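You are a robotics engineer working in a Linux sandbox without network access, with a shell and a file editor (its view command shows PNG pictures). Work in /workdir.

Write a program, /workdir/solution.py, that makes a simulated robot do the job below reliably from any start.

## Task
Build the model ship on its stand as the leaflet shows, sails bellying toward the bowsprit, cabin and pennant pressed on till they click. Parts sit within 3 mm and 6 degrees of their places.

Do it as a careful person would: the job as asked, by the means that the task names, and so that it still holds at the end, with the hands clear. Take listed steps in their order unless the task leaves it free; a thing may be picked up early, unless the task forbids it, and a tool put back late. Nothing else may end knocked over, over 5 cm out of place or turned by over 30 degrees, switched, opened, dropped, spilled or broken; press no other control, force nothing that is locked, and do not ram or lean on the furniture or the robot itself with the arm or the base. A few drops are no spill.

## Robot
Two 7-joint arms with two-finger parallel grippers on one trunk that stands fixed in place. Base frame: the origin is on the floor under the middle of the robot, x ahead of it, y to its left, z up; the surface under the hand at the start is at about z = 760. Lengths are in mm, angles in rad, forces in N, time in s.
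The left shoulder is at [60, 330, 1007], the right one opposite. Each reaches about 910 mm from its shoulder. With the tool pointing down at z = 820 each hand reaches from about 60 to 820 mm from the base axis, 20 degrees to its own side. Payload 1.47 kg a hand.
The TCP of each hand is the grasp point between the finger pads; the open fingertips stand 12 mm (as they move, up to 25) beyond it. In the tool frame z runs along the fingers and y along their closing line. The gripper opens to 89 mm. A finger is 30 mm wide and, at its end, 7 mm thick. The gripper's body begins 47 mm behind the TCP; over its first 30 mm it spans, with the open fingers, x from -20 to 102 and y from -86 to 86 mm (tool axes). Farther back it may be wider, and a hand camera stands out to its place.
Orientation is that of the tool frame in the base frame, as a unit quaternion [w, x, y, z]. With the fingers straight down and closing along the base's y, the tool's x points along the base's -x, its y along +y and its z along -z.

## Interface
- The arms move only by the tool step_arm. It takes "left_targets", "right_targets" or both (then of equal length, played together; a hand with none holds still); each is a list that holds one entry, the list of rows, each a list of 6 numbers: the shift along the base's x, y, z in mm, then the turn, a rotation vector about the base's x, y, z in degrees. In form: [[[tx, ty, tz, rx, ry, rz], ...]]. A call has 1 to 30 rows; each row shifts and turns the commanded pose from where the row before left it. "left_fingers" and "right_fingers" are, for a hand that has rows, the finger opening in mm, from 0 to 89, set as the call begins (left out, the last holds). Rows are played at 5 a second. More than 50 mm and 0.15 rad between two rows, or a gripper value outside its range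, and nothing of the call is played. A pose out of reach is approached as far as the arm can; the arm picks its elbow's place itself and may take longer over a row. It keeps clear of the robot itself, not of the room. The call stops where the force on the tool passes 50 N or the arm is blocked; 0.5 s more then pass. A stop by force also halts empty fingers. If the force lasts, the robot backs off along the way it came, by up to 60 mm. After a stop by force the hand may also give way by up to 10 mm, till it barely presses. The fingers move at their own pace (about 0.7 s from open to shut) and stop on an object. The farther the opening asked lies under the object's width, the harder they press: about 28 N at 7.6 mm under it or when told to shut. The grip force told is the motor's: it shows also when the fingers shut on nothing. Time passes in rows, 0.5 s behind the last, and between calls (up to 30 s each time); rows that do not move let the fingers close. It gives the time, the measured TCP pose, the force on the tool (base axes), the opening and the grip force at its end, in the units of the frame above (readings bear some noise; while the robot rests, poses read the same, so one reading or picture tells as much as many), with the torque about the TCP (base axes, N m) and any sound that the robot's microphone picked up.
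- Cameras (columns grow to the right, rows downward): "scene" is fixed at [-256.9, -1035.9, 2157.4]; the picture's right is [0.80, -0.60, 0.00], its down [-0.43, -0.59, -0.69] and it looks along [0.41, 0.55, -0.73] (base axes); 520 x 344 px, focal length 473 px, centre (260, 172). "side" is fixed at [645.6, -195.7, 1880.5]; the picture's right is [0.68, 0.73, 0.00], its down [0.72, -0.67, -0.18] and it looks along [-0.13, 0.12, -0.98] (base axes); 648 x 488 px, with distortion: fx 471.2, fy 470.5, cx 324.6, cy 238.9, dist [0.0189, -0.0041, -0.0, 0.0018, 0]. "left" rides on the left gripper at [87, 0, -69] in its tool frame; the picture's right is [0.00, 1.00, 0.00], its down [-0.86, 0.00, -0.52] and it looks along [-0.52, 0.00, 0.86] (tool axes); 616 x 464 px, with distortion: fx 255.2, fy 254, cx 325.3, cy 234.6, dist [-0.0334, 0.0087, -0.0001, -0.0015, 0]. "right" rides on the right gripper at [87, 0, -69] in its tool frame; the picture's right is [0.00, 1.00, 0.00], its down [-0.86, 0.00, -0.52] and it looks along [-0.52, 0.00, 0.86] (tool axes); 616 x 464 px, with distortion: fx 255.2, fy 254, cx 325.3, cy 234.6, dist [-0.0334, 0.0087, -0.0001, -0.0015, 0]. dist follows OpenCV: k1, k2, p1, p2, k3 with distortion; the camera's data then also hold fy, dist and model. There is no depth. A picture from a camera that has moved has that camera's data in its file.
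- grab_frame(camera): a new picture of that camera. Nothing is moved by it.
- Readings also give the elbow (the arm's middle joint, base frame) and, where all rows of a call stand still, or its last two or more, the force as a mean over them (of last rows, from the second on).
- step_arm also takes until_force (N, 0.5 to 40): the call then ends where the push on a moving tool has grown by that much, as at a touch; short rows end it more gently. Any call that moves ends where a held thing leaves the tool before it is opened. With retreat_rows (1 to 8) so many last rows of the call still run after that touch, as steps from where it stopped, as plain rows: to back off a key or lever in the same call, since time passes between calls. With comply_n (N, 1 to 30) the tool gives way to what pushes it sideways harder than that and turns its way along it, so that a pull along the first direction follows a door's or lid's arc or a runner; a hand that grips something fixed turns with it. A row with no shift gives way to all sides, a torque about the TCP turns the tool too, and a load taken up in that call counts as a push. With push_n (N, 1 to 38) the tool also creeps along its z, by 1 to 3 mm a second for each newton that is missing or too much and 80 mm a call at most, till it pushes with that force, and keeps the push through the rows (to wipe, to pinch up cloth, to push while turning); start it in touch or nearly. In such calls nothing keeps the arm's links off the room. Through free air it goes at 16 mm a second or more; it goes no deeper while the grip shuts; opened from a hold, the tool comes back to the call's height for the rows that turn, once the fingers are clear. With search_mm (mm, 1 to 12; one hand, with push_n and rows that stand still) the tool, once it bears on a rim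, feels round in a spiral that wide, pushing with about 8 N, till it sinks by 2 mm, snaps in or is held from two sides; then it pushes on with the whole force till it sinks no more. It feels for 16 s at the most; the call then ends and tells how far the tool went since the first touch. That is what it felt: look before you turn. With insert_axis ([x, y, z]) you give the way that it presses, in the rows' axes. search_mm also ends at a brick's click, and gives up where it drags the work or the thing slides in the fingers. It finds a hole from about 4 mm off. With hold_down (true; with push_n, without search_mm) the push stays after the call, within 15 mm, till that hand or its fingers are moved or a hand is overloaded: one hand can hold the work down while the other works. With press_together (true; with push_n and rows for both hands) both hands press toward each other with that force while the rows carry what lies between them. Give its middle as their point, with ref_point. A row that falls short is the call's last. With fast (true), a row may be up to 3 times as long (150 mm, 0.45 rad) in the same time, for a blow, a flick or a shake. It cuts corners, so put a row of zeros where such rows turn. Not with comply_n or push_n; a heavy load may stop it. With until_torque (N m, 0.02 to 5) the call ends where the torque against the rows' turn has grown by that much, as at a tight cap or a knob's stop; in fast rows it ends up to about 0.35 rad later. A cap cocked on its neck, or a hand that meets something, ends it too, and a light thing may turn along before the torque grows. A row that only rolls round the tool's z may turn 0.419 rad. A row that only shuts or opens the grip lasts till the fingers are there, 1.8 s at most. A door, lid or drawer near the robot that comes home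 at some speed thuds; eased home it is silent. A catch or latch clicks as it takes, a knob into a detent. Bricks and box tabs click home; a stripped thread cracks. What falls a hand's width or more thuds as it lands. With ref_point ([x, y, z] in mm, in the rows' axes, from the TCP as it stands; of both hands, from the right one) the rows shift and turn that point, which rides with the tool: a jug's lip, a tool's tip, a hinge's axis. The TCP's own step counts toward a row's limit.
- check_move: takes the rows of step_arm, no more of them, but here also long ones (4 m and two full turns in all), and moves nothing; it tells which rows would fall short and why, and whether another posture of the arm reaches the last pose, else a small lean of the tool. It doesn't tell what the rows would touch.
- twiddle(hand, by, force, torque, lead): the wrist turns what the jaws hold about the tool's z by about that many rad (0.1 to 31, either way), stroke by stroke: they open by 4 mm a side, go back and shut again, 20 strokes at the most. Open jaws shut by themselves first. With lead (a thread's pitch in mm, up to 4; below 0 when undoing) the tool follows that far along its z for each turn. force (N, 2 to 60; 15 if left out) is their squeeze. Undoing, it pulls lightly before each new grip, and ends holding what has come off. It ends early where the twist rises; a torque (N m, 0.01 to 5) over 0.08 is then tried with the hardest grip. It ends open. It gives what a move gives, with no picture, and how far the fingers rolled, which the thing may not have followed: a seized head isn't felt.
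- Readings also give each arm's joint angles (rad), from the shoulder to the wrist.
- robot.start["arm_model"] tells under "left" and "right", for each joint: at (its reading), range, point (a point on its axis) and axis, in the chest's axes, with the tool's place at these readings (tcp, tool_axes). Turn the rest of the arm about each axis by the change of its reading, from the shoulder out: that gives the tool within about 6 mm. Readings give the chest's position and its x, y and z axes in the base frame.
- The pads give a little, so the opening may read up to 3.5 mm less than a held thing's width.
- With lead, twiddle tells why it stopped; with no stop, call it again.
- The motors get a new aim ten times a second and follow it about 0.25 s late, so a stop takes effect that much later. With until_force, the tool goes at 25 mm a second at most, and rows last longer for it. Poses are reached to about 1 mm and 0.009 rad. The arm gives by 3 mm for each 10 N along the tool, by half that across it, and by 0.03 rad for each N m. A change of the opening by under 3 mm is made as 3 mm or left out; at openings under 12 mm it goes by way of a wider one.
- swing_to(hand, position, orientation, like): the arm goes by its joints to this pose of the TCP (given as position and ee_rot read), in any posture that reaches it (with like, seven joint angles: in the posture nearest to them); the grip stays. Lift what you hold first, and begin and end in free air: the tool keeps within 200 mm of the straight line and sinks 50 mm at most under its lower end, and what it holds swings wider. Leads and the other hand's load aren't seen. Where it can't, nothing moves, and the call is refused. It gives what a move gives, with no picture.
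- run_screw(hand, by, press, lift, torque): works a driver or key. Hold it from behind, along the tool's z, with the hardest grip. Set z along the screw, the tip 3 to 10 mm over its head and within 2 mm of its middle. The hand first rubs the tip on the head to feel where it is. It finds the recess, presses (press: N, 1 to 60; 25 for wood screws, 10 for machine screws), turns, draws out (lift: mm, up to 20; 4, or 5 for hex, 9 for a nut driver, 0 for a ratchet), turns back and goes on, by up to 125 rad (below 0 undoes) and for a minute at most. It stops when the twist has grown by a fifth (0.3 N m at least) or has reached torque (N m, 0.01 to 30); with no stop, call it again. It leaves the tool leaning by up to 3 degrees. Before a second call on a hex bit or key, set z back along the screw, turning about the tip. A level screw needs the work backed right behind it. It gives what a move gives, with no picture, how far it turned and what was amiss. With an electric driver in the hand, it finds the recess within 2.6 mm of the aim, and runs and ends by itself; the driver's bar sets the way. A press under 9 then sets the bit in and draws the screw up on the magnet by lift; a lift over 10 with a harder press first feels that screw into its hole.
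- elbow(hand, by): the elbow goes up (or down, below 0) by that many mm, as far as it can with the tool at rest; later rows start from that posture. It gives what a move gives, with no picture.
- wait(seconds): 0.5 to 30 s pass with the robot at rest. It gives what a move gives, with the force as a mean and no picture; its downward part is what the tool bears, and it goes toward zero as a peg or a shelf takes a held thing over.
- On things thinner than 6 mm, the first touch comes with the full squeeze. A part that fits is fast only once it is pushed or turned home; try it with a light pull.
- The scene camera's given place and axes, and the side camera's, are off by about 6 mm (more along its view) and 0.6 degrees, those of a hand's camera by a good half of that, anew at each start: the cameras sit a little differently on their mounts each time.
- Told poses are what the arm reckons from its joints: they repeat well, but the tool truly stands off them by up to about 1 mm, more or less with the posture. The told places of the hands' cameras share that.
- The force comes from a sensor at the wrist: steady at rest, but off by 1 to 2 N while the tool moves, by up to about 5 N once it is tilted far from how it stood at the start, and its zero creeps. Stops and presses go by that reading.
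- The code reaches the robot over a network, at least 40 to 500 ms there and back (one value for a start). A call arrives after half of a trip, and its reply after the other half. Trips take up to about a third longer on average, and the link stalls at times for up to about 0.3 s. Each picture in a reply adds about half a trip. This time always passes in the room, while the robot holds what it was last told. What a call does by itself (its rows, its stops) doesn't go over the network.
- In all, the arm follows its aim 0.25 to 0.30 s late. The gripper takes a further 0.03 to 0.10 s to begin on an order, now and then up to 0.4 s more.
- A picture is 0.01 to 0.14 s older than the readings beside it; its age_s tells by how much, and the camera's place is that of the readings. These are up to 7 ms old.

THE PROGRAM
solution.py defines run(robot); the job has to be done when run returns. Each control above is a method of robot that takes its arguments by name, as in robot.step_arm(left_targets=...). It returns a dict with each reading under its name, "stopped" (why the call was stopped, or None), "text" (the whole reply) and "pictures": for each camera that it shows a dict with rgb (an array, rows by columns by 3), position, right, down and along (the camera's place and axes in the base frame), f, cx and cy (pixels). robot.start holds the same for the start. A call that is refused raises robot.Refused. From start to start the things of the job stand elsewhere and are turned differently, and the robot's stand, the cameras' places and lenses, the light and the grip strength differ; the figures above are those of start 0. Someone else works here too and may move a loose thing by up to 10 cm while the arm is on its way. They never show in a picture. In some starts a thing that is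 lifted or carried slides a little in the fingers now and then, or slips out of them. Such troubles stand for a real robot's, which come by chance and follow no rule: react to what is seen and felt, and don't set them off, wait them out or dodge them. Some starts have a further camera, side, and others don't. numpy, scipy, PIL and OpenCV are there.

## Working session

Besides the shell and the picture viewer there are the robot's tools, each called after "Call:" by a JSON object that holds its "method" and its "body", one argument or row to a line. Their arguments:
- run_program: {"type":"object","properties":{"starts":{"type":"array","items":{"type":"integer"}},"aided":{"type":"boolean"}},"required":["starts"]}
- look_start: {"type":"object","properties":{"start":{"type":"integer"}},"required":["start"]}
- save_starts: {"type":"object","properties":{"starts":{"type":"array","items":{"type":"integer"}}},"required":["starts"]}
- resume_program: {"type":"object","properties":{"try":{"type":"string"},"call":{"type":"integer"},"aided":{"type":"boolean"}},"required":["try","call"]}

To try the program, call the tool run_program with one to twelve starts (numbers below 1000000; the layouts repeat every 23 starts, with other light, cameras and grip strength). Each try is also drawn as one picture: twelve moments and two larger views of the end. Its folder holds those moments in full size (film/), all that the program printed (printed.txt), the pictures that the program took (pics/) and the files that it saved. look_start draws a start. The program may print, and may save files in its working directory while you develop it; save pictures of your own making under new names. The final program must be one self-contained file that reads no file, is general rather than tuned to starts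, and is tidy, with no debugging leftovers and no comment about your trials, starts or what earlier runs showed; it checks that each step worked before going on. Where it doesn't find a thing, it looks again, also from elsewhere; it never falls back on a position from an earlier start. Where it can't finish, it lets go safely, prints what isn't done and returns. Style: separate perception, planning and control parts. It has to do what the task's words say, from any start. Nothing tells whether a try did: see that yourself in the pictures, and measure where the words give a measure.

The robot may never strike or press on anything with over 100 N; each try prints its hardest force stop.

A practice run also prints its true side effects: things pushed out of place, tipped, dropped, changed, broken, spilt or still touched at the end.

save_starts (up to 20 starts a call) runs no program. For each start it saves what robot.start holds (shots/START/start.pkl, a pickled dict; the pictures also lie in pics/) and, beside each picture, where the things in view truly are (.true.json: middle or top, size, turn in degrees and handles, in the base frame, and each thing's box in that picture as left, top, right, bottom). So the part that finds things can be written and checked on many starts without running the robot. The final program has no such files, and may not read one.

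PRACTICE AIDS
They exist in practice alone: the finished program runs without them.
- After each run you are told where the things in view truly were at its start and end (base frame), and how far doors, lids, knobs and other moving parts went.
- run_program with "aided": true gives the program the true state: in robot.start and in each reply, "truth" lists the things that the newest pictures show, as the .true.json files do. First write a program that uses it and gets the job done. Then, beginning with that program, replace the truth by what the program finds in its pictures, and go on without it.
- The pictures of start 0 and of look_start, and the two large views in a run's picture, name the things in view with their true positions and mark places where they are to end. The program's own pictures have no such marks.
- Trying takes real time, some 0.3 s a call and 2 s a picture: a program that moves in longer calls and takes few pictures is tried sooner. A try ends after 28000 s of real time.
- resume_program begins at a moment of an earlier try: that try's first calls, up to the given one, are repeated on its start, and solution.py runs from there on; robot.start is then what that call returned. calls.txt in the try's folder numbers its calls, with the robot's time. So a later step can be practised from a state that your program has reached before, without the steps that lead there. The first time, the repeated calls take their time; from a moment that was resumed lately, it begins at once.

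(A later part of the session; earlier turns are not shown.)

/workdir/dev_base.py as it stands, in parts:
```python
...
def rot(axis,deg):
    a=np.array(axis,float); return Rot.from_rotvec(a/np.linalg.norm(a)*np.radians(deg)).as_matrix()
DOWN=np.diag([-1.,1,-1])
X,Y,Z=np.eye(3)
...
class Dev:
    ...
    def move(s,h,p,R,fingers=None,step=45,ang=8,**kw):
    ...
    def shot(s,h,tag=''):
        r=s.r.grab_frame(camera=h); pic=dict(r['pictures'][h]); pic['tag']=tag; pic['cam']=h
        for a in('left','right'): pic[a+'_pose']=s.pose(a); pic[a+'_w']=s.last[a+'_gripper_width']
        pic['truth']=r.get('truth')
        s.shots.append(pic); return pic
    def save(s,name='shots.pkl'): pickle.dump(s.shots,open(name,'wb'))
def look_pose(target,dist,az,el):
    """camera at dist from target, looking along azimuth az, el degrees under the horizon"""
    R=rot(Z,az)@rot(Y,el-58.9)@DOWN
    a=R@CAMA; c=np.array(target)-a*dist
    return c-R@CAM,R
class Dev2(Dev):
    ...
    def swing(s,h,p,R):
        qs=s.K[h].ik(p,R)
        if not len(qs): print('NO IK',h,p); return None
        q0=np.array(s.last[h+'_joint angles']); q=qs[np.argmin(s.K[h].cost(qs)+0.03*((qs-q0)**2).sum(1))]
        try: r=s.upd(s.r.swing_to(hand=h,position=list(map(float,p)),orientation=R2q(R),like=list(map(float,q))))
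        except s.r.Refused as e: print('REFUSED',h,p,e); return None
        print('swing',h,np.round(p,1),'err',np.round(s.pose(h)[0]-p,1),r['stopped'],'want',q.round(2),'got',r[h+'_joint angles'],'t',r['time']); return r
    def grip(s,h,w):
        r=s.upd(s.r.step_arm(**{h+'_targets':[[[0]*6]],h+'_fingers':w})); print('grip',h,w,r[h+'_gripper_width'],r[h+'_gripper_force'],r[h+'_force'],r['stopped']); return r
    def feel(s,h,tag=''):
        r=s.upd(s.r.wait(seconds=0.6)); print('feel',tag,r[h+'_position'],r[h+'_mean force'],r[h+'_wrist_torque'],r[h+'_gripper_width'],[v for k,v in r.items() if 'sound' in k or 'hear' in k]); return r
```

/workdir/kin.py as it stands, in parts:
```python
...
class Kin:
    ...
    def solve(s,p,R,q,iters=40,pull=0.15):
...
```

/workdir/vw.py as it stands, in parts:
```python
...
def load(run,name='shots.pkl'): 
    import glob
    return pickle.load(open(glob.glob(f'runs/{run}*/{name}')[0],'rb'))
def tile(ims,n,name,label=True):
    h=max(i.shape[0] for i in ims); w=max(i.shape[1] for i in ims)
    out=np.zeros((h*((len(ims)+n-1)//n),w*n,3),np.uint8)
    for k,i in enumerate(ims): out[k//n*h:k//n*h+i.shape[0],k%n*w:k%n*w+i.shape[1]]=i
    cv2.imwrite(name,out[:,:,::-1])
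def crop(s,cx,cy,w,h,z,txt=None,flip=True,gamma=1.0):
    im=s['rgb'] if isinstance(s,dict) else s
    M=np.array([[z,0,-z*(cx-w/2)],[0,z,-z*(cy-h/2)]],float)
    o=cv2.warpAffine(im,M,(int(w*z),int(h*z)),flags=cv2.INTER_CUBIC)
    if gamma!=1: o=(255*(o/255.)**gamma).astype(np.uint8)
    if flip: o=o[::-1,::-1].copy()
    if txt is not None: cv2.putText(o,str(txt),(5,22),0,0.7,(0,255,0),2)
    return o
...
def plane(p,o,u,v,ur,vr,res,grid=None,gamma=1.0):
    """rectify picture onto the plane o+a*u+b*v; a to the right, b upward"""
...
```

View /workdir/v/a.png

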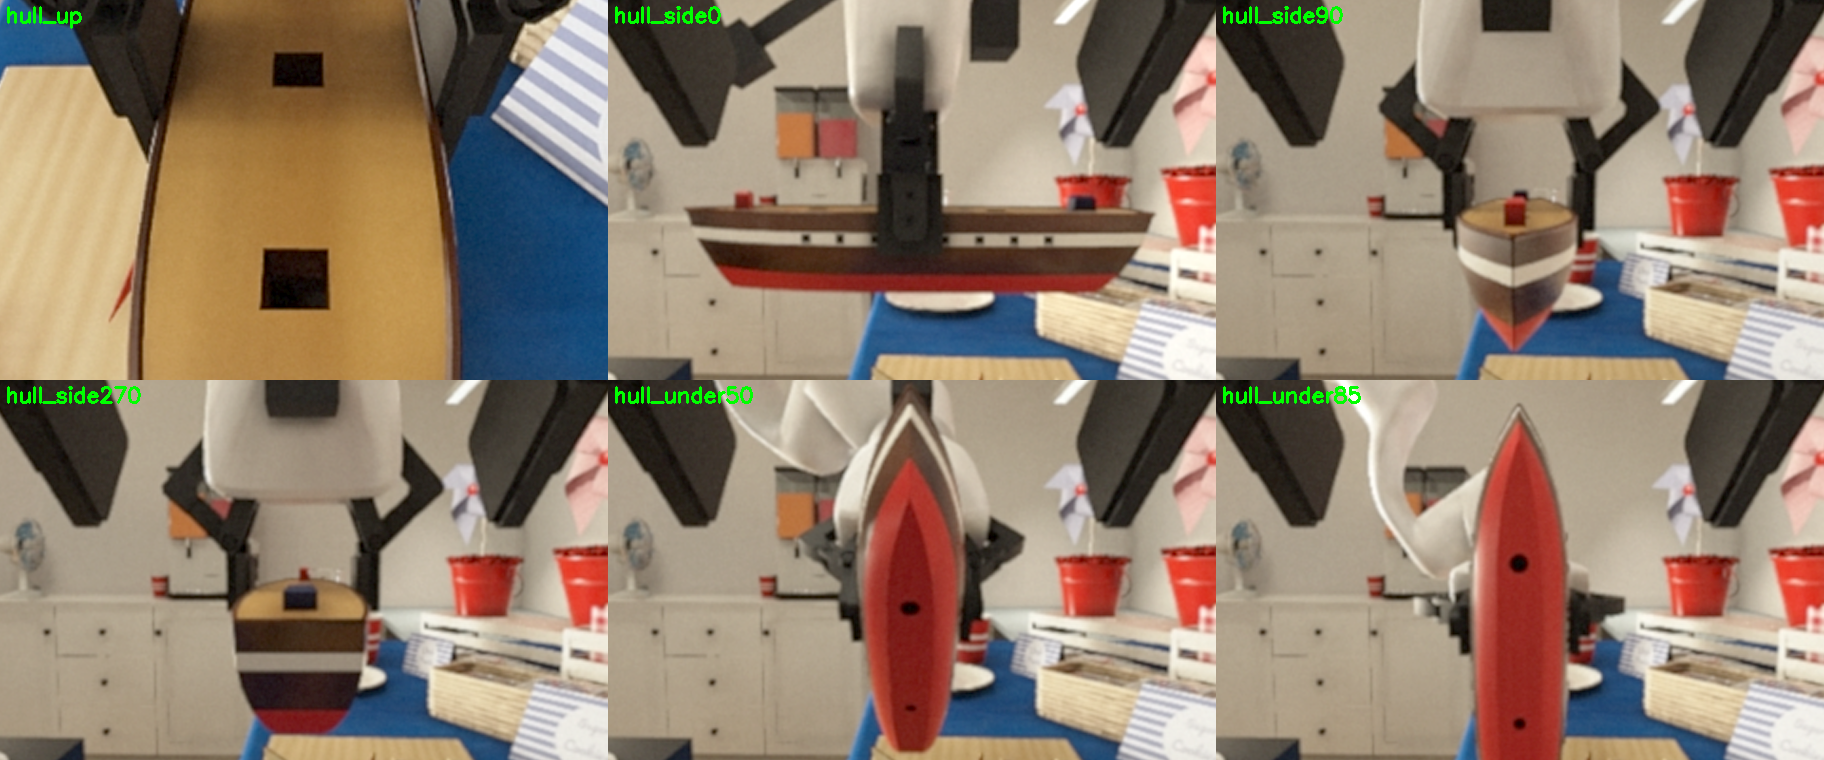

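```bash
cd /workdir
cat > calib_sift.py <<'E'
from vw import *
from scipy.optimize import least_squares
from scipy.spatial.transform import Rotation as Rot
def norm_pts(s,uv):
    K=np.array([[s['f'],0,s['cx']],[0,s['fy'],s['cy']],[0,0,1]])
    return np.c_[cv2.undistortPointsIter(np.array(uv,float).reshape(-1,1,2),K,np.array(s['dist']),None,None,(3,30,1e-9)).reshape(-1,2),np.ones(len(uv))]
def cam(s,x):
    R=np.c_[s['right'],s['down'],s['along']]
    return s['position']+R@x[:3], R@Rot.from_rotvec(x[3:]/100).as_matrix()
def corrected(s,x):
    p,R=cam(s,x); s=dict(s); s.update(position=p,right=R[:,0],down=R[:,1],along=R[:,2]); return s
def calib(S):
    sift=cv2.SIFT_create(3000,contrastThreshold=0.02); F=[]
    for s in S:
        g=cv2.cvtColor(s['rgb'],cv2.COLOR_RGB2GRAY); m=np.full(g.shape,255,np.uint8); m[385:]=0; m[262:,:245]=0; m[262:,412:]=0
        k,d=sift.detectAndCompute(g,m); F.append((norm_pts(s,[np.array(p.pt)-0.25 for p in k]),d))
    bf=cv2.BFMatcher(); P=[]
    for i in range(len(S)):
        for j in range(i):
            if np.linalg.norm(S[i]['position']-S[j]['position'])<25: continue
            ms=[m for m,n in bf.knnMatch(F[i][1],F[j][1],k=2) if m.distance<0.65*n.distance]
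            if len(ms)>8: P.append((i,j,F[i][0][[m.queryIdx for m in ms]],F[j][0][[m.trainIdx for m in ms]]))
    def res(x):
        C=[cam(s,x[:6]) for s in S]; out=[]
        for i,j,a,b in P:
            t=C[j][0]-C[i][0]; a=a@C[i][1].T; b=b@C[j][1].T
            na=np.cross(t,b); nb=np.cross(t,a); out.append(255*(a*na).sum(1)/np.sqrt((na**2).sum(1)+(nb**2).sum(1)))
        return np.concatenate(out)
    x=np.zeros(6)
    for sc in(4,1,0.4): x=least_squares(res,x,loss='cauchy',f_scale=sc).x
    r=res(x); print(len(r),'med',np.median(abs(r)),'before',np.median(abs(res(x*0))),x.round(2)); return x
if __name__=='__main__':
    S=load('004'); X={}
    for h in('left','right'): X[h]=calib([s for s in S if s['cam']==h]+([s for s in load('003')] if h=='left' else []))
    calib([s for s in S if s['cam']=='left'])
    pickle.dump(X,open('mount0.pkl','wb'))
E
python3 calib_sift.py
```

```text
19667 med 0.8416086938122622 before 1.0455795274964743 [-1.81  2.55  1.13 -0.27  0.4  -0.03]
927 med 0.6164957118681132 before 1.0560783511353034 [-0.83  3.21 -5.65  0.2   0.11 -0.38]
3776 med 3.550495650121521 before 4.0763775172803385 [-2.33  2.94  2.61  0.1   0.45 -0.19]
```

```bash
cd /workdir; python3 - <<'E'
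import re
t=open('calib_sift.py').read()
t=t.replace("""    for sc in(4,1,0.4): x=least_squares(res,x,loss='cauchy',f_scale=sc).x
""","""    for th in(5,2.5,1.2,0.8):
        r=res(x); k=0; Q=[]
        for i,j,a,b in P:
            g=abs(r[k:k+len(a)])<th; k+=len(a)
            if g.sum()>8 and g.mean()>0.5: Q.append((i,j,a[g],b[g]))
        P=Q; o=least_squares(res,x,loss='cauchy',f_scale=th/3); x=o.x
    print(len(P),'sd',np.sqrt(np.diag(np.linalg.inv(o.jac.T@o.jac))).round(2))
""")
open('calib_sift.py','w').write(t)
E
python3 calib_sift.py
```

```text
115 sd [0.32 0.43 0.24 0.05 0.05 0.03]
8697 med 0.27766477418642743 before 0.3645630595707927 [-1.32  2.46  1.42 -0.37  0.35 -0.12]
21 sd [0.72 0.72 1.17 0.25 0.28 0.19]
421 med 0.287533957419194 before 0.49122318312855956 [-1.14  3.52 -5.4   0.28  0.25 -0.42]
59 sd [0.53 0.82 0.64 0.2  0.14 0.11]
1081 med 0.23175110936590293 before 0.4241271225598211 [-2.82  2.13  3.87  0.06  0.54 -0.23]
```

```bash
cd /workdir; cat > m1.py <<'E'
from vw import *
from calib_sift import corrected
X=pickle.load(open('mount0.pkl','rb'))
S=[corrected(s,X[s['cam']]) for s in load('004')]
T=[corrected(s,X[s['cam']]) for s in load('007')]
def ax(yaw): a=np.radians(yaw); return np.array([np.cos(a),np.sin(a),0]),np.array([-np.sin(a),np.cos(a),0]),np.array([0,0,1.])
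def stack(ims,name):
    w=max(i.shape[1] for i in ims); cv2.imwrite(name,np.vstack([np.pad(i,((0,0),(0,w-i.shape[1]),(0,0))) for i in ims])[:,:,::-1])
E
python3 -c "
from m1 import *
x,y,z=ax(-93)
ims=[plane(S[4],[609,248,814],x,y,(-135,135),(-35,35),0.16,10,0.8)]
p,R=T[20]['left_pose']; ims.append(plane(T[20],p+R[:,2]*(815-769),-R[:,0],-R[:,2],(-135,135),(-8,62),0.16,10,0.7))
p,R=T[25]['left_pose']; ims.append(plane(T[25],p+R[:,2]*(815-769),R[:,0],R[:,1],(-135,135),(-35,35),0.16,10,0.7))
x,y,z=ax(-94)
ims.append(plane(S[3],[663,-61,760],x,z,(-135,135),(-5,55),0.16,10,0.8))
stack(ims,'v/a.png')
"
```

```text
(no output)
```

View /workdir/v/a.png

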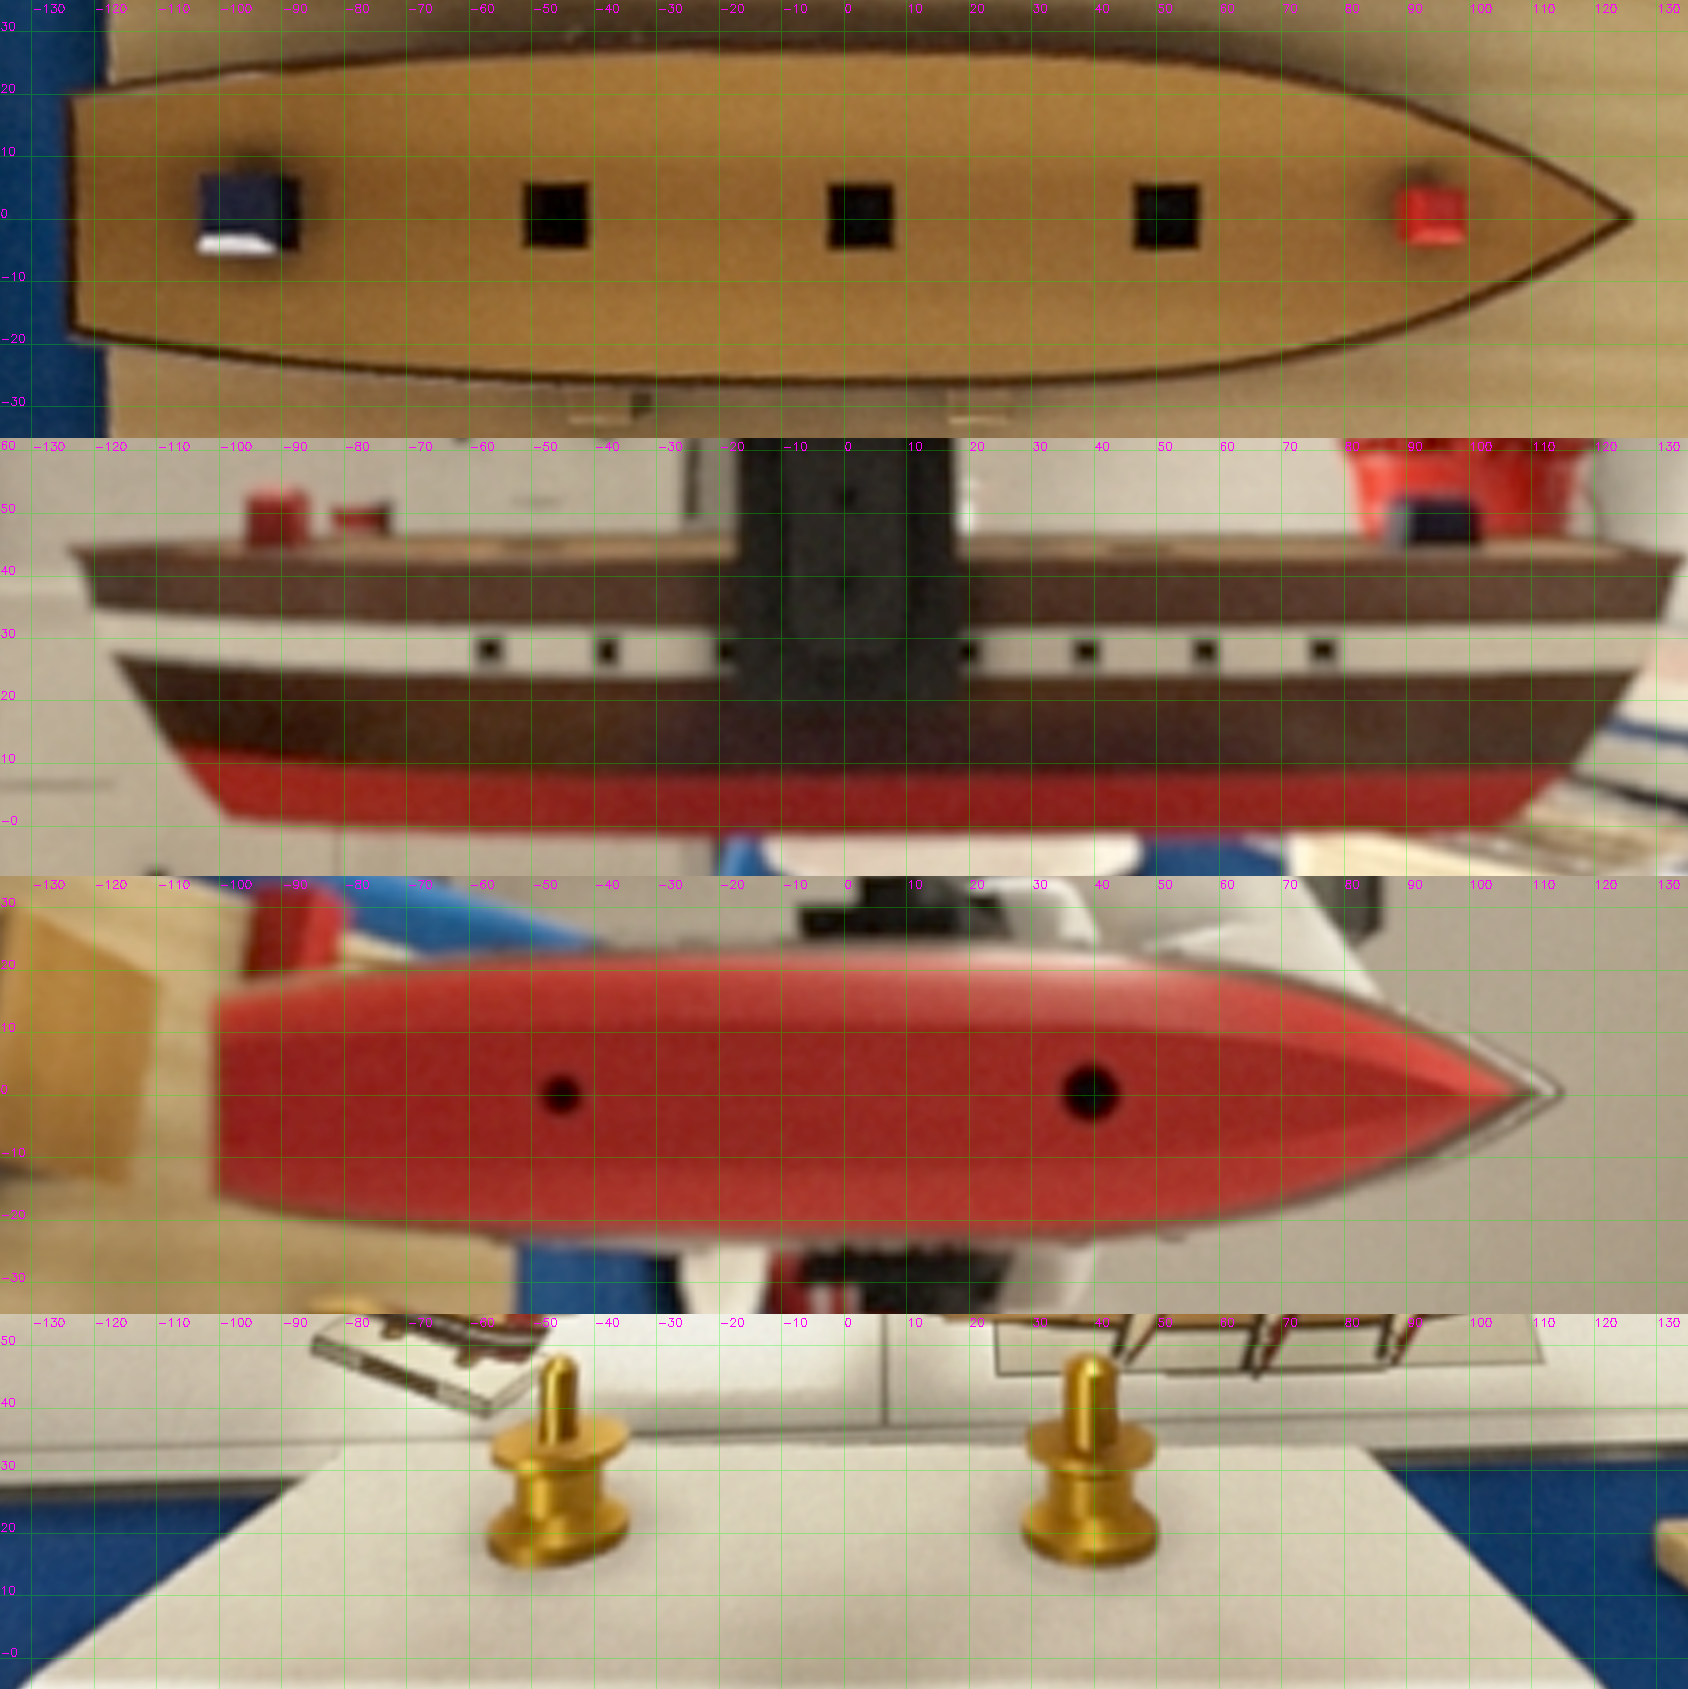

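```bash
cd /workdir; cat >> m1.py <<'E'
from calib_sift import norm_pts
def ray(s,u,v):
    r=np.c_[s['right'],s['down'],s['along']]@norm_pts(s,[(u,v)])[0]; return s['position'],r/np.linalg.norm(r)
def tri(rs):
    A=sum(np.eye(3)-np.outer(r,r) for o,r in rs); b=sum((np.eye(3)-np.outer(r,r))@o for o,r in rs); return np.linalg.solve(A,b)
E
python3 -c "
from m1 import *
f=lambda i,u,v: ray(S[i],455-(u+1)/2.2,335-(v+1)/2.2)
print(tri([f(28,213,68),f(29,223,126),f(30,317,243)]),tri([f(28,383,410),f(29,400,362),f(30,249,470)]))
print(tri([f(32,496,158),f(33,480,166),f(34,509,296)]),tri([f(32,72,286),f(33,63,261),f(34,114,143)]))
print(tri([f(37,296,464),f(38,299,447)]))
o,r=f(38,290,44); print([o+r*(z-o[2])/r[2] for z in (790,795,800)])
"
```

```text
[ 674.7959293  -282.49785927  780.78648079] [ 584.028973   -326.59042683  797.92815212]
[ 490.42819128 -358.18633163  787.4864161 ] [ 453.39911912 -239.33427323  786.52990017]
[ 468.07091313 -485.08177917  788.88410288]
[array([ 637.29304563, -482.99701792,  790.        ]), array([ 629.46249816, -482.9706085 ,  795.        ]), array([ 621.63195069, -482.94419907,  800.        ])]
```

```bash
cd /workdir; cat kin.py dev_base.py > solution.py; cat >> solution.py <<'E'
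def frame(z,x):
    z=np.array(z,float); z/=np.linalg.norm(z); x=np.array(x,float); x=x-z*(x@z); x/=np.linalg.norm(x); return np.c_[x,np.cross(z,x),z]
def run(robot):
    d=Dev2(robot)
    C=np.array([520,-120,900.])
    def mast(tag,col,top,L):
        col=np.array(col); a=np.array(top)-col; a/=np.linalg.norm(a)
        zt=-Z+a*(a@Z); R=frame(zt,a); p=col+a*21-R[:,2]*18
        d.swing('right',p+[0,0,110],R); d.grip('right',28); d.move('right',p,R,step=20); d.shot('right',tag+'_pre'); d.grip('right',0); d.shot('right',tag+'_held')
        d.move('right',p+[0,0,110],R,step=20); d.feel('right',tag); d.shot('right',tag+'_up')
        mid=np.array([L/2-35,0,18.])
        for name,Rs,dist in (('side',frame(-Z,X),230),('s45',frame(Y-Z,X),230),('front',frame(Y,X),230),('top',frame(-Z,Y),260),('foot',frame(-Z,-Y),260)):
            pv,Rv=look_pose(C+[0,0,10],dist,-90,3); d.swing('left',pv,Rv)
            if d.swing('right',C-Rs@mid,Rs): d.shot('left',tag+'_'+name)
        Rs=frame(-Z,X); d.swing('right',C-Rs@mid,Rs)
        for e,nm in((-38,'peg'),(L-45,'knob')):
            pv,Rv=look_pose(C+Rs@([e,0,18]-mid)+[0,0,8],150,-90,3); d.move('left',pv,Rv); d.shot('left',tag+'_'+nm)
        pv,Rv=look_pose(C+[0,0,10],300,-90,3); d.move('left',pv,Rv)
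        d.swing('right',p+[0,0,110],R); d.move('right',p+[0,0,1],R,step=20); d.grip('right',28); d.move('right',p+[0,0,110],R)
    mast('middle',[490.4,-358.2,787.5],[453.4,-239.3,786.5],165)
    mast('short',[674.8,-282.5,780.8],[584,-326.6,798],130)
    mast('tall',[632,-483,794],[468,-485,789],210)
    C=np.array([500,150,870.])
    def show(tag,c,yaw,z,w0,w1,off):
        R=rot(Z,yaw)@DOWN
        d.swing('left',[c[0],c[1],900],R); d.grip('left',w0); d.move('left',[c[0],c[1],z],R,step=20); d.grip('left',w1)
        d.move('left',[c[0],c[1],900],R,step=20); d.shot('left',tag+'_up')
        p,Rv=look_pose(C+[0,0,0],190,90,3); d.swing('right',p,Rv)
        for a in (0,60,90,120,270):
            Rs=rot(Z,a)@DOWN
            if d.swing('left',C+[0,0,off],Rs): d.shot('right',tag+'_side%d'%a)
        for t in (50,85):
            Rs=rot(X,-t)@rot(Z,-90)@DOWN
            if d.swing('left',C-Rs[:,2]*off,Rs): d.shot('right',tag+'_under%d'%t)
        p,Rv=look_pose(C+[0,0,0],135,90,3); d.move('right',p,Rv); d.shot('right',tag+'_near')
        p,Rv=look_pose(C+[0,0,0],300,90,3); d.move('right',p,Rv)
        d.swing('left',[c[0],c[1],900],R); d.move('left',[c[0],c[1],z+0.5],R,step=20); d.grip('left',w0); d.move('left',[c[0],c[1],900],R)
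    d.swing('right',[450,-200,950],rot(Z,90)@DOWN)
    a=np.radians(-17); show('bowsprit',np.array([459,219])-23*np.array([np.cos(a),np.sin(a)]),-17+180,804,36,5,15)
    a=np.radians(-135); show('pennant',np.array([540,247])-10.5*np.array([np.cos(a),np.sin(a)]),45+180,817,30,0,35)
    show('cabin',[449,358],77,810,65,30,25)
    d.save()
E
```

```text
(no output)
```

Call:
{"method": "run_program", "body": {
  "starts": [0],
  "aided": true
}}

```text
start 0: the program crashed; ended at 97 s after 68 calls; force stops 2, the hardest at 56 N; side effects: ship mizzen is still touched; picture: runs/008_start0/film.png
truly, at the start (base frame, mm): ship stand middle [663.0, -61.0, 784.0], turned -94.0 degrees; ship hull middle [609.0, 248.0, 796.0], turned -93.0 degrees; short mast middle [630.0, -302.0, 782.0], turned -91.0 degrees; tall mast middle [541.0, -481.0, 782.0], turned -67.0 degrees; middle mast middle [470.0, -298.0, 779.0], turned -162.0 degrees; bowsprit middle [459.0, 219.0, 799.0], turned -17.0 degrees; stern cabin middle [449.0, 358.0, 782.0], turned 77.0 degrees; pennant cap middle [540.0, 247.0, 789.0], turned -135.0 degrees; ship parts board middle [549.0, 246.0, 771.0], turned -93.0 degrees; ship parts board middle [558.0, -363.0, 774.0], turned -93.0 degrees
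truly, at the end (base frame, mm): ship stand middle [663.0, -61.0, 784.0], turned -94.0 degrees; ship hull middle [609.0, 248.0, 796.0], turned -93.0 degrees; short mast middle [624.0, -293.0, 888.0], turned -122.0 degrees; tall mast middle [541.0, -481.0, 782.0], turned -67.0 degrees; middle mast middle [464.0, -297.0, 779.0], turned -160.0 degrees; bowsprit middle [459.0, 219.0, 799.0], turned -17.0 degrees; stern cabin middle [449.0, 358.0, 782.0], turned 77.0 degrees; pennant cap middle [540.0, 247.0, 789.0], turned -135.0 degrees; ship parts board middle [558.0, -363.0, 774.0], turned -93.0 degrees; ship parts board middle [549.0, 246.0, 771.0], turned -93.0 degrees; striped menu card middle [777.0, -504.0, 799.0], turned -121.0 degrees; leaflet middle [830.0, -70.0, 893.0], turned -90.0 degrees; wrapped lifebuoy biscuit middle [917.0, -437.0, 831.0], turned -122.0 degrees; wrapped sailboat biscuit middle [916.0, -437.0, 813.0], turned -120.0 degrees; wrapped whale biscuit middle [916.0, -436.0, 795.0], turned -121.0 degrees; wrapped whale biscuit middle [914.0, -436.0, 777.0], turned -121.0 degrees
2.03 -0.01  0.98 -1.19] got [0.297, 0.131, 0.079, 2.032, -0.01, 0.979, -1.194] t 76.0
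swing left [520.   33.7 956.8] err [-0.2  0.1  0.1] None want [0.21 0.16 0.07 2.11 1.22 1.   1.06] got [0.199, 0.157, 0.086, 2.117, 1.223, 0.99, 1.056] t 77.0
swing right [520. -90. 918.] err [ 0.   0.1 -0.5] None want [ 0.39  0.21  0.09  1.93 -0.02  1.01  2.07] got [0.415, 0.209, 0.07, 1.929, -0.014, 1.004, 2.059] t 81.4
swing right [ 490. -120.  918.] err [-0.2  0.1  0.6] None want [ 0.35  0.08  0.1   2.09 -0.01  0.97  0.46] got [0.293, 0.08, 0.164, 2.093, -0.016, 0.967, 0.468] t 84.3
move left [452.  -76.1 949.1] err [ 2.   1.8 -0.3] [0.  0.  0.2] None F [2.0, 3.1, -0.8] w 88.7 J [0.365, 0.129, 0.239, 2.189, 1.408, 0.738, 1.082] [] t 85.6
move left [575.  -76.1 949.1] err [-29.1 -15.2  -0.8] [-0.1  0.8 -3.9] stopped in row 3 (right hand): the force on the tool passed its limit at 50 N (the readings are from after the stop) (hand on the other arm); the commanded pose is now the measured one F [-1.8, 0.6, 0.5] w 88.7 J [0.33, 0.424, 0.188, 1.798, 1.187, 0.873, 1.203] [] t 87.2
move left [520.   73.7 958.9] err [-0.2  0.4 -1.5] [-0.   0.2  0.5] None F [0.1, 0.5, -1.3] w 88.7 J [0.119, 0.126, 0.072, 2.15, 1.187, 1.056, 1.03] [] t 88.8
swing right [ 658.9 -290.2  912.1] err [ 0.7 -0.6  0.4] None want [ 0.38  0.67 -0.44  1.29  0.2   1.39  2.65] got [0.365, 0.67, -0.412, 1.283, 0.183, 1.391, 2.656] t 92.0
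move right [ 658.9 -290.2  803.1] err [0.1 0.7 2.3] [ 0.  -0.1  0.2] None F [-0.3, 0.0, 4.1] w 7.2 J [0.367, 0.777, -0.386, 1.422, 0.225, 1.147, 2.641] [] t 93.8
grip right 28 28.9 0.1 [-0.2, 0.2, -0.1] None
move right [ 658.9 -290.2  912.1] err [-0.6  0.1 -2.8] [ 0.   0.2 -0.2] None F [0.3, 0.4, -0.7] w 27.9 J [0.368, 0.672, -0.417, 1.292, 0.188, 1.386, 2.658] [] t 96.7
Traceback (most recent call last):
  File "solution.py", line 115, in run
    mast('tall',[632,-483,794],[468,-485,789],210)
    ~~~~^^^^^^^^^^^^^^^^^^^^^^^^^^^^^^^^^^^^^^^^^^
  File "solution.py", line 100, in mast
    col=np.array(col); a=np.array(top)-col; a/=np.linalg.norm(a)
                                            ^^^^^^^^^^^^^^^^^^^^
numpy._core._exceptions._UFuncOutputCastingError: Cannot cast ufunc 'divide' output from dtype('float64') to dtype('int64') with casting rule 'same_kind'
```

```bash
cd /workdir; grep -nE "^grip|^feel|REFU|NO IK|stopped" runs/008_start0/printed.txt | cut -c1-200; ls runs/008_start0/pics/*.png | xargs -n1 basename | tr '\n' ' '; python3 -c "
from vw import *
import glob
fs=sorted(glob.glob('runs/008_start0/pics/0[0-9][0-9]_*.png'))[4:]
ims=[crop(cv2.imread(f)[:,:,::-1].copy(),325,230,260,220,1.3,f[-14:-4],gamma=0.7) for f in fs]
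tile(ims,5,'v/a.png')
"
```

```text
2:grip right 28 27.6 0.0 [0.0, 0.0, 0.3] None
4:grip right 0 7.6 27.8 [0.0, -0.2, 1.2] None
6:feel middle [483.8, -337.8, 914.2] [-0.02, -0.08, -0.26] [0.02, -0.01, 0.0] 7.6 []
19:move left [592.5 -76.1 949.1] err [-67.2 -19.4  -0. ] [-0.4  1.  -4.6] stopped in row 4 (left hand): the force on the tool passed its limit at 56 N (the readings are from after the stop) (hand on t
23:grip right 28 28.9 0.1 [0.2, 0.1, -0.2] None
26:grip right 28 28.3 0.1 [0.4, -0.1, -0.2] None
28:grip right 0 7.6 28.1 [-1.0, -0.2, 3.4] None
30:feel short [658.5, -291.2, 911.0] [0.21, -0.07, -0.26] [0.0, 0.05, 0.01] 7.6 []
43:move left [575.  -76.1 949.1] err [-29.1 -15.2  -0.8] [-0.1  0.8 -3.9] stopped in row 3 (right hand): the force on the tool passed its limit at 50 N (the readings are from after the stop) (hand on 
47:grip right 28 28.9 0.1 [-0.2, 0.2, -0.1] None
000_left.png 000_right.png 000_scene.png 000_side.png 005_right.png 007_right.png 010_right.png 014_left.png 018_left.png 021_left.png 025_left.png 029_left.png 032_left.png 035_left.png 046_right.png 048_right.png 052_right.png 056_left.png 059_left.png 063_left.png 066_left.png 070_left.png 073_left.png 076_left.png 
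```

View /workdir/v/a.png

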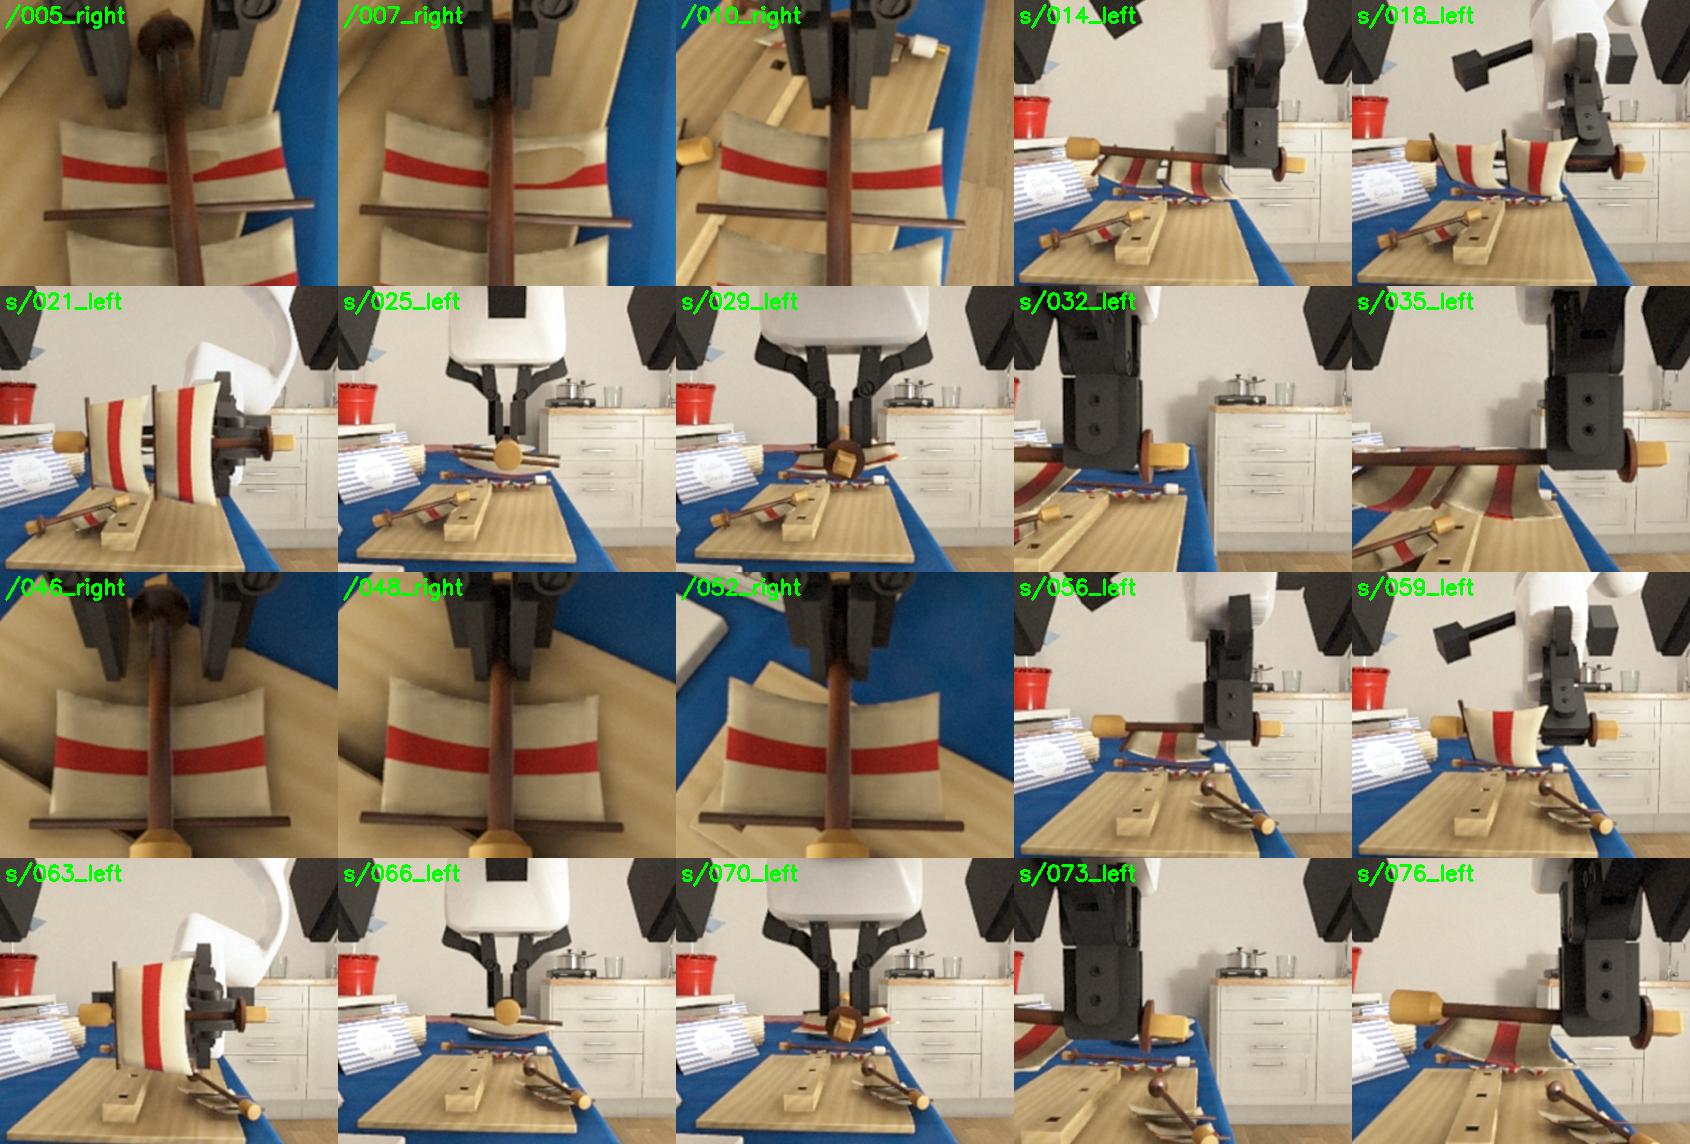

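```bash
cd /workdir
python3 - <<'E'
t=open('solution.py').read()
t=t.replace("col=np.array(col); a=","col=np.array(col,float); a=")
t=t.replace("""        for e,nm in((-38,'peg'),(L-45,'knob')):
            pv,Rv=look_pose(C+Rs@([e,0,18]-mid)+[0,0,8],150,-90,3); d.move('left',pv,Rv); d.shot('left',tag+'_'+nm)
""","""        for e,nm in((L-45,'knob'),):
            pv,Rv=look_pose(C+Rs@([e,0,18]-mid)+[0,0,8],260,-90,3); d.move('left',pv,Rv)
            pv,Rv=look_pose(C+Rs@([e,0,18]-mid)+[0,0,8],110,-90,3); d.move('left',pv,Rv); d.shot('left',tag+'_'+nm)
            pv,Rv=look_pose(C+Rs@([e,0,18]-mid)+[0,0,8],260,-90,3); d.move('left',pv,Rv)
        Rs=frame(Y,Z); d.swing('right',C+[0,0,40]-Rs@[-30,0,18],Rs)
        pv,Rv=look_pose(C+[0,0,40],110,-90,3); d.move('left',pv,Rv); d.shot('left',tag+'_peg')
""")
t=t.replace("d.grip('right',28); d.move('right',p+[0,0,110],R)","d.grip('right',45); d.move('right',p+[0,0,110],R); d.save()")
t=t.replace("""    mast('middle',[490.4,-358.2,787.5],[453.4,-239.3,786.5],165)
    mast('short',[674.8,-282.5,780.8],[584,-326.6,798],130)
""","")
open('solution.py','w').write(t)
E
```

```text
(no output)
```

Call:
{"method": "run_program", "body": {
  "starts": [0],
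  "aided": true
}}

```text
start 0: the program ran to its end; ended at 169 s after 122 calls; force stops 0; side effects: none; picture: runs/009_start0/film.png
truly, at the start (base frame, mm): ship stand middle [663.0, -61.0, 784.0], turned -94.0 degrees; ship hull middle [609.0, 248.0, 796.0], turned -93.0 degrees; short mast middle [630.0, -302.0, 782.0], turned -91.0 degrees; tall mast middle [541.0, -481.0, 782.0], turned -67.0 degrees; middle mast middle [470.0, -298.0, 779.0], turned -162.0 degrees; bowsprit middle [459.0, 219.0, 799.0], turned -17.0 degrees; stern cabin middle [449.0, 358.0, 782.0], turned 77.0 degrees; pennant cap middle [540.0, 247.0, 789.0], turned -135.0 degrees; ship parts board middle [549.0, 246.0, 771.0], turned -93.0 degrees; ship parts board middle [558.0, -363.0, 774.0], turned -93.0 degrees
truly, at the end (base frame, mm): ship stand middle [663.0, -61.0, 784.0], turned -94.0 degrees; ship hull middle [609.0, 248.0, 796.0], turned -93.0 degrees; short mast middle [630.0, -302.0, 782.0], turned -91.0 degrees; tall mast middle [493.0, 42.0, 771.0], turned -25.0 degrees; middle mast middle [470.0, -297.0, 779.0], turned -162.0 degrees; bowsprit middle [471.0, 260.0, 775.0], turned -21.0 degrees; stern cabin middle [449.0, 359.0, 782.0], turned 77.0 degrees; pennant cap middle [540.0, 247.0, 789.0], turned -137.0 degrees; ship parts board middle [549.0, 246.0, 771.0], turned -93.0 degrees; leaflet middle [830.0, -70.0, 893.0], turned -90.0 degrees; wrapped whale biscuit middle [747.0, 497.0, 813.0], turned -54.0 degrees; wrapped whale biscuit middle [750.0, 497.0, 795.0], turned -56.0 degrees; wrapped lifebuoy biscuit middle [750.0, 498.0, 777.0], turned -57.0 degrees; ship parts board middle [558.0, -363.0, 774.0], turned -93.0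 degrees; striped menu card middle [794.0, 306.0, 802.0], turned -55.0 degrees; side plate middle [530.0, 690.0, 770.0], turned -90.0 degrees
 [-0.1 -0.1  0.1] None F [-0.1, 0.3, -0.1] w 64.8 J [-0.028, 0.021, -0.044, 2.532, 0.007, 0.588, -1.873] [] t 139.4
grip left 30 46.0 27.7 [-0.2, -0.4, 0.1] None
move left [449 358 900] err [ 0.2 -0.3  0.3] [0.1 0.1 0. ] None F [0.0, -0.3, 0.0] w 46.0 J [-0.026, -0.176, -0.042, 2.433, -0.014, 0.885, -1.857] [] t 142.2
swing right [500.   66.2 913.2] err [-0.4 -0.5 -0.4] None want [0.4  0.3  0.13 2.06 1.4  0.78 1.01] got [0.382, 0.298, 0.15, 2.061, 1.388, 0.78, 1.019] t 143.4
swing left [500. 150. 895.] err [-0.4 -0.5  0.2] None want [ 0.14  0.11  0.26  2.14 -0.03  0.9  -2.73] got [0.225, 0.103, 0.168, 2.138, -0.024, 0.899, -2.737] t 145.2
swing left [500. 150. 895.] err [ 0.2  0.2 -0.4] None want [ 0.3   0.1   0.09  2.14 -0.01  0.9  -1.7 ] got [0.267, 0.105, 0.122, 2.135, -0.012, 0.902, -1.702] t 147.3
swing left [500. 150. 895.] err [-0.6  0.   0.6] None want [ 0.3   0.1   0.09  2.14 -0.01  0.9  -1.17] got [0.29, 0.103, 0.101, 2.136, -0.01, 0.904, -1.178] t 148.9
swing left [500. 150. 895.] err [-0.4  0.1  0.1] None want [ 0.3   0.1   0.09  2.14 -0.01  0.9  -0.65] got [0.311, 0.103, 0.079, 2.136, -0.007, 0.904, -0.654] t 150.4
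swing left [500. 150. 895.] err [-0.4 -0.2 -0.2] None want [ 0.31  0.1   0.08  2.14 -0.01  0.9   1.97] got [0.421, 0.101, -0.033, 2.138, 0.007, 0.902, 1.951] t 154.3
swing left [500.  169.2 886.1] err [-0.4  0.1 -0.6] None want [0.   0.16 0.01 2.26 1.07 1.06 0.86] got [0.003, 0.159, 0.005, 2.26, 1.068, 1.065, 0.862] t 156.6
swing left [500.  174.9 872.2] err [ 0.1  0.4 -0.2] None want [-0.19  0.53 -0.01  2.15  1.35  1.59  0.45] got [-0.216, 0.531, 0.012, 2.15, 1.346, 1.58, 0.449] t 158.1
move right [500.  121.1 910.4] err [ 0.  -0.1  0.5] [-0.1  0.   0. ] None F [-0.5, 0.2, -0.4] w 45.2 J [0.454, 0.386, 0.194, 1.95, 1.405, 0.686, 1.07] [] t 159.3
move right [500.  -43.7 918.9] err [-0.3 -0.1 -0.1] [-0.2 -0.1 -0. ] None F [-0.7, 0.4, -0.5] w 45.2 J [0.223, 0.164, 0.056, 2.211, 1.288, 0.967, 0.939] [] t 161.0
swing left [449 358 900] err [-0.2 -0.5  0.3] None want [-0.06 -0.18 -0.01  2.44 -0.    0.88 -1.87] got [-0.012, -0.178, -0.058, 2.436, -0.014, 0.881, -1.859] t 165.4
move left [449.  358.  810.5] err [ 0.2  1.1 -0.5] [ 0.1 -0.1 -0.1] None F [-0.2, -0.5, 0.4] w 46.0 J [-0.01, 0.023, -0.063, 2.531, 0.0, 0.586, -1.873] [] t 167.1
grip left 65 64.8 0.1 [-0.1, 0.0, 0.1] None
move left [449 358 900] err [-0.4 -0.3 -0.7] [-0.3 -0.1 -0.1] None F [-0.1, -0.3, -0.2] w 64.8 J [-0.009, -0.178, -0.063, 2.44, -0.007, 0.88, -1.866] [] t 169.3
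```

```bash
cd /workdir; grep -nE "^grip|^feel|REFU|NO IK|stopped" runs/009_start0/printed.txt | cut -c1-170;  python3 -c "
from vw import *
S=load('009')
print([(i,s['tag']) for i,s in enumerate(S)])
ims=[crop(s,325,230,260,220,1.3,s['tag'],gamma=0.7) for s in S[3:10]]+[crop(s,325,230,130,110,2.6,s['tag'],gamma=0.6) for s in S[10:]]
tile(ims,6,'v/a.png')
"
```

```text
2:grip right 28 27.6 0.1 [0.0, -0.2, 0.0] None
4:grip right 0 7.6 28.3 [-0.3, -1.2, 0.7] None
6:feel tall [610.3, -482.5, 920.8] [0.07, -0.08, -0.31] [0.0, -0.03, -0.01] 7.6 []
21:REFUSED right [ 520. -138.  970.] it found no way there; nothing moved
26:grip right 45 45.2 0.1 [0.1, -1.8, 1.5] None
30:grip left 36 35.5 0.1 [0.0, -0.1, -0.1] None
32:grip left 5 18.1 27.5 [0.0, 0.1, -0.4] None
46:grip left 36 35.9 0.1 [0.0, 0.1, -0.2] None
49:grip left 30 30.0 0.1 [-0.1, -0.4, -0.2] None
51:grip left 0 2.9 24.9 [0.0, -0.4, -0.2] None
65:grip left 30 30.0 0.1 [0.0, -0.4, -0.3] None
68:grip left 65 64.8 0.1 [-0.2, -0.5, -0.3] None
70:grip left 30 46.0 27.7 [-0.2, -0.4, 0.1] None
84:grip left 65 64.8 0.1 [-0.1, 0.0, 0.1] None
[(0, 'tall_pre'), (1, 'tall_held'), (2, 'tall_up'), (3, 'tall_side'), (4, 'tall_s45'), (5, 'tall_front'), (6, 'tall_top'), (7, 'tall_foot'), (8, 'tall_knob'), (9, 'tall_peg'), (10, 'bowsprit_up'), (11, 'bowsprit_side0'), (12, 'bowsprit_side60'), (13, 'bowsprit_side90'), (14, 'bowsprit_side120'), (15, 'bowsprit_side270'), (16, 'bowsprit_under50'), (17, 'bowsprit_under85'), (18, 'bowsprit_near'), (19, 'pennant_up'), (20, 'pennant_side0'), (21, 'pennant_side60'), (22, 'pennant_side90'), (23, 'pennant_side120'), (24, 'pennant_side270'), (25, 'pennant_under50'), (26, 'pennant_under85'), (27, 'pennant_near'), (28, 'cabin_up'), (29, 'cabin_side0'), (30, 'cabin_side60'), (31, 'cabin_side90'), (32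, 'cabin_side120'), (33, 'cabin_side270'), (34, 'cabin_under50'), (35, 'cabin_under85'), (36, 'cabin_near')]
```

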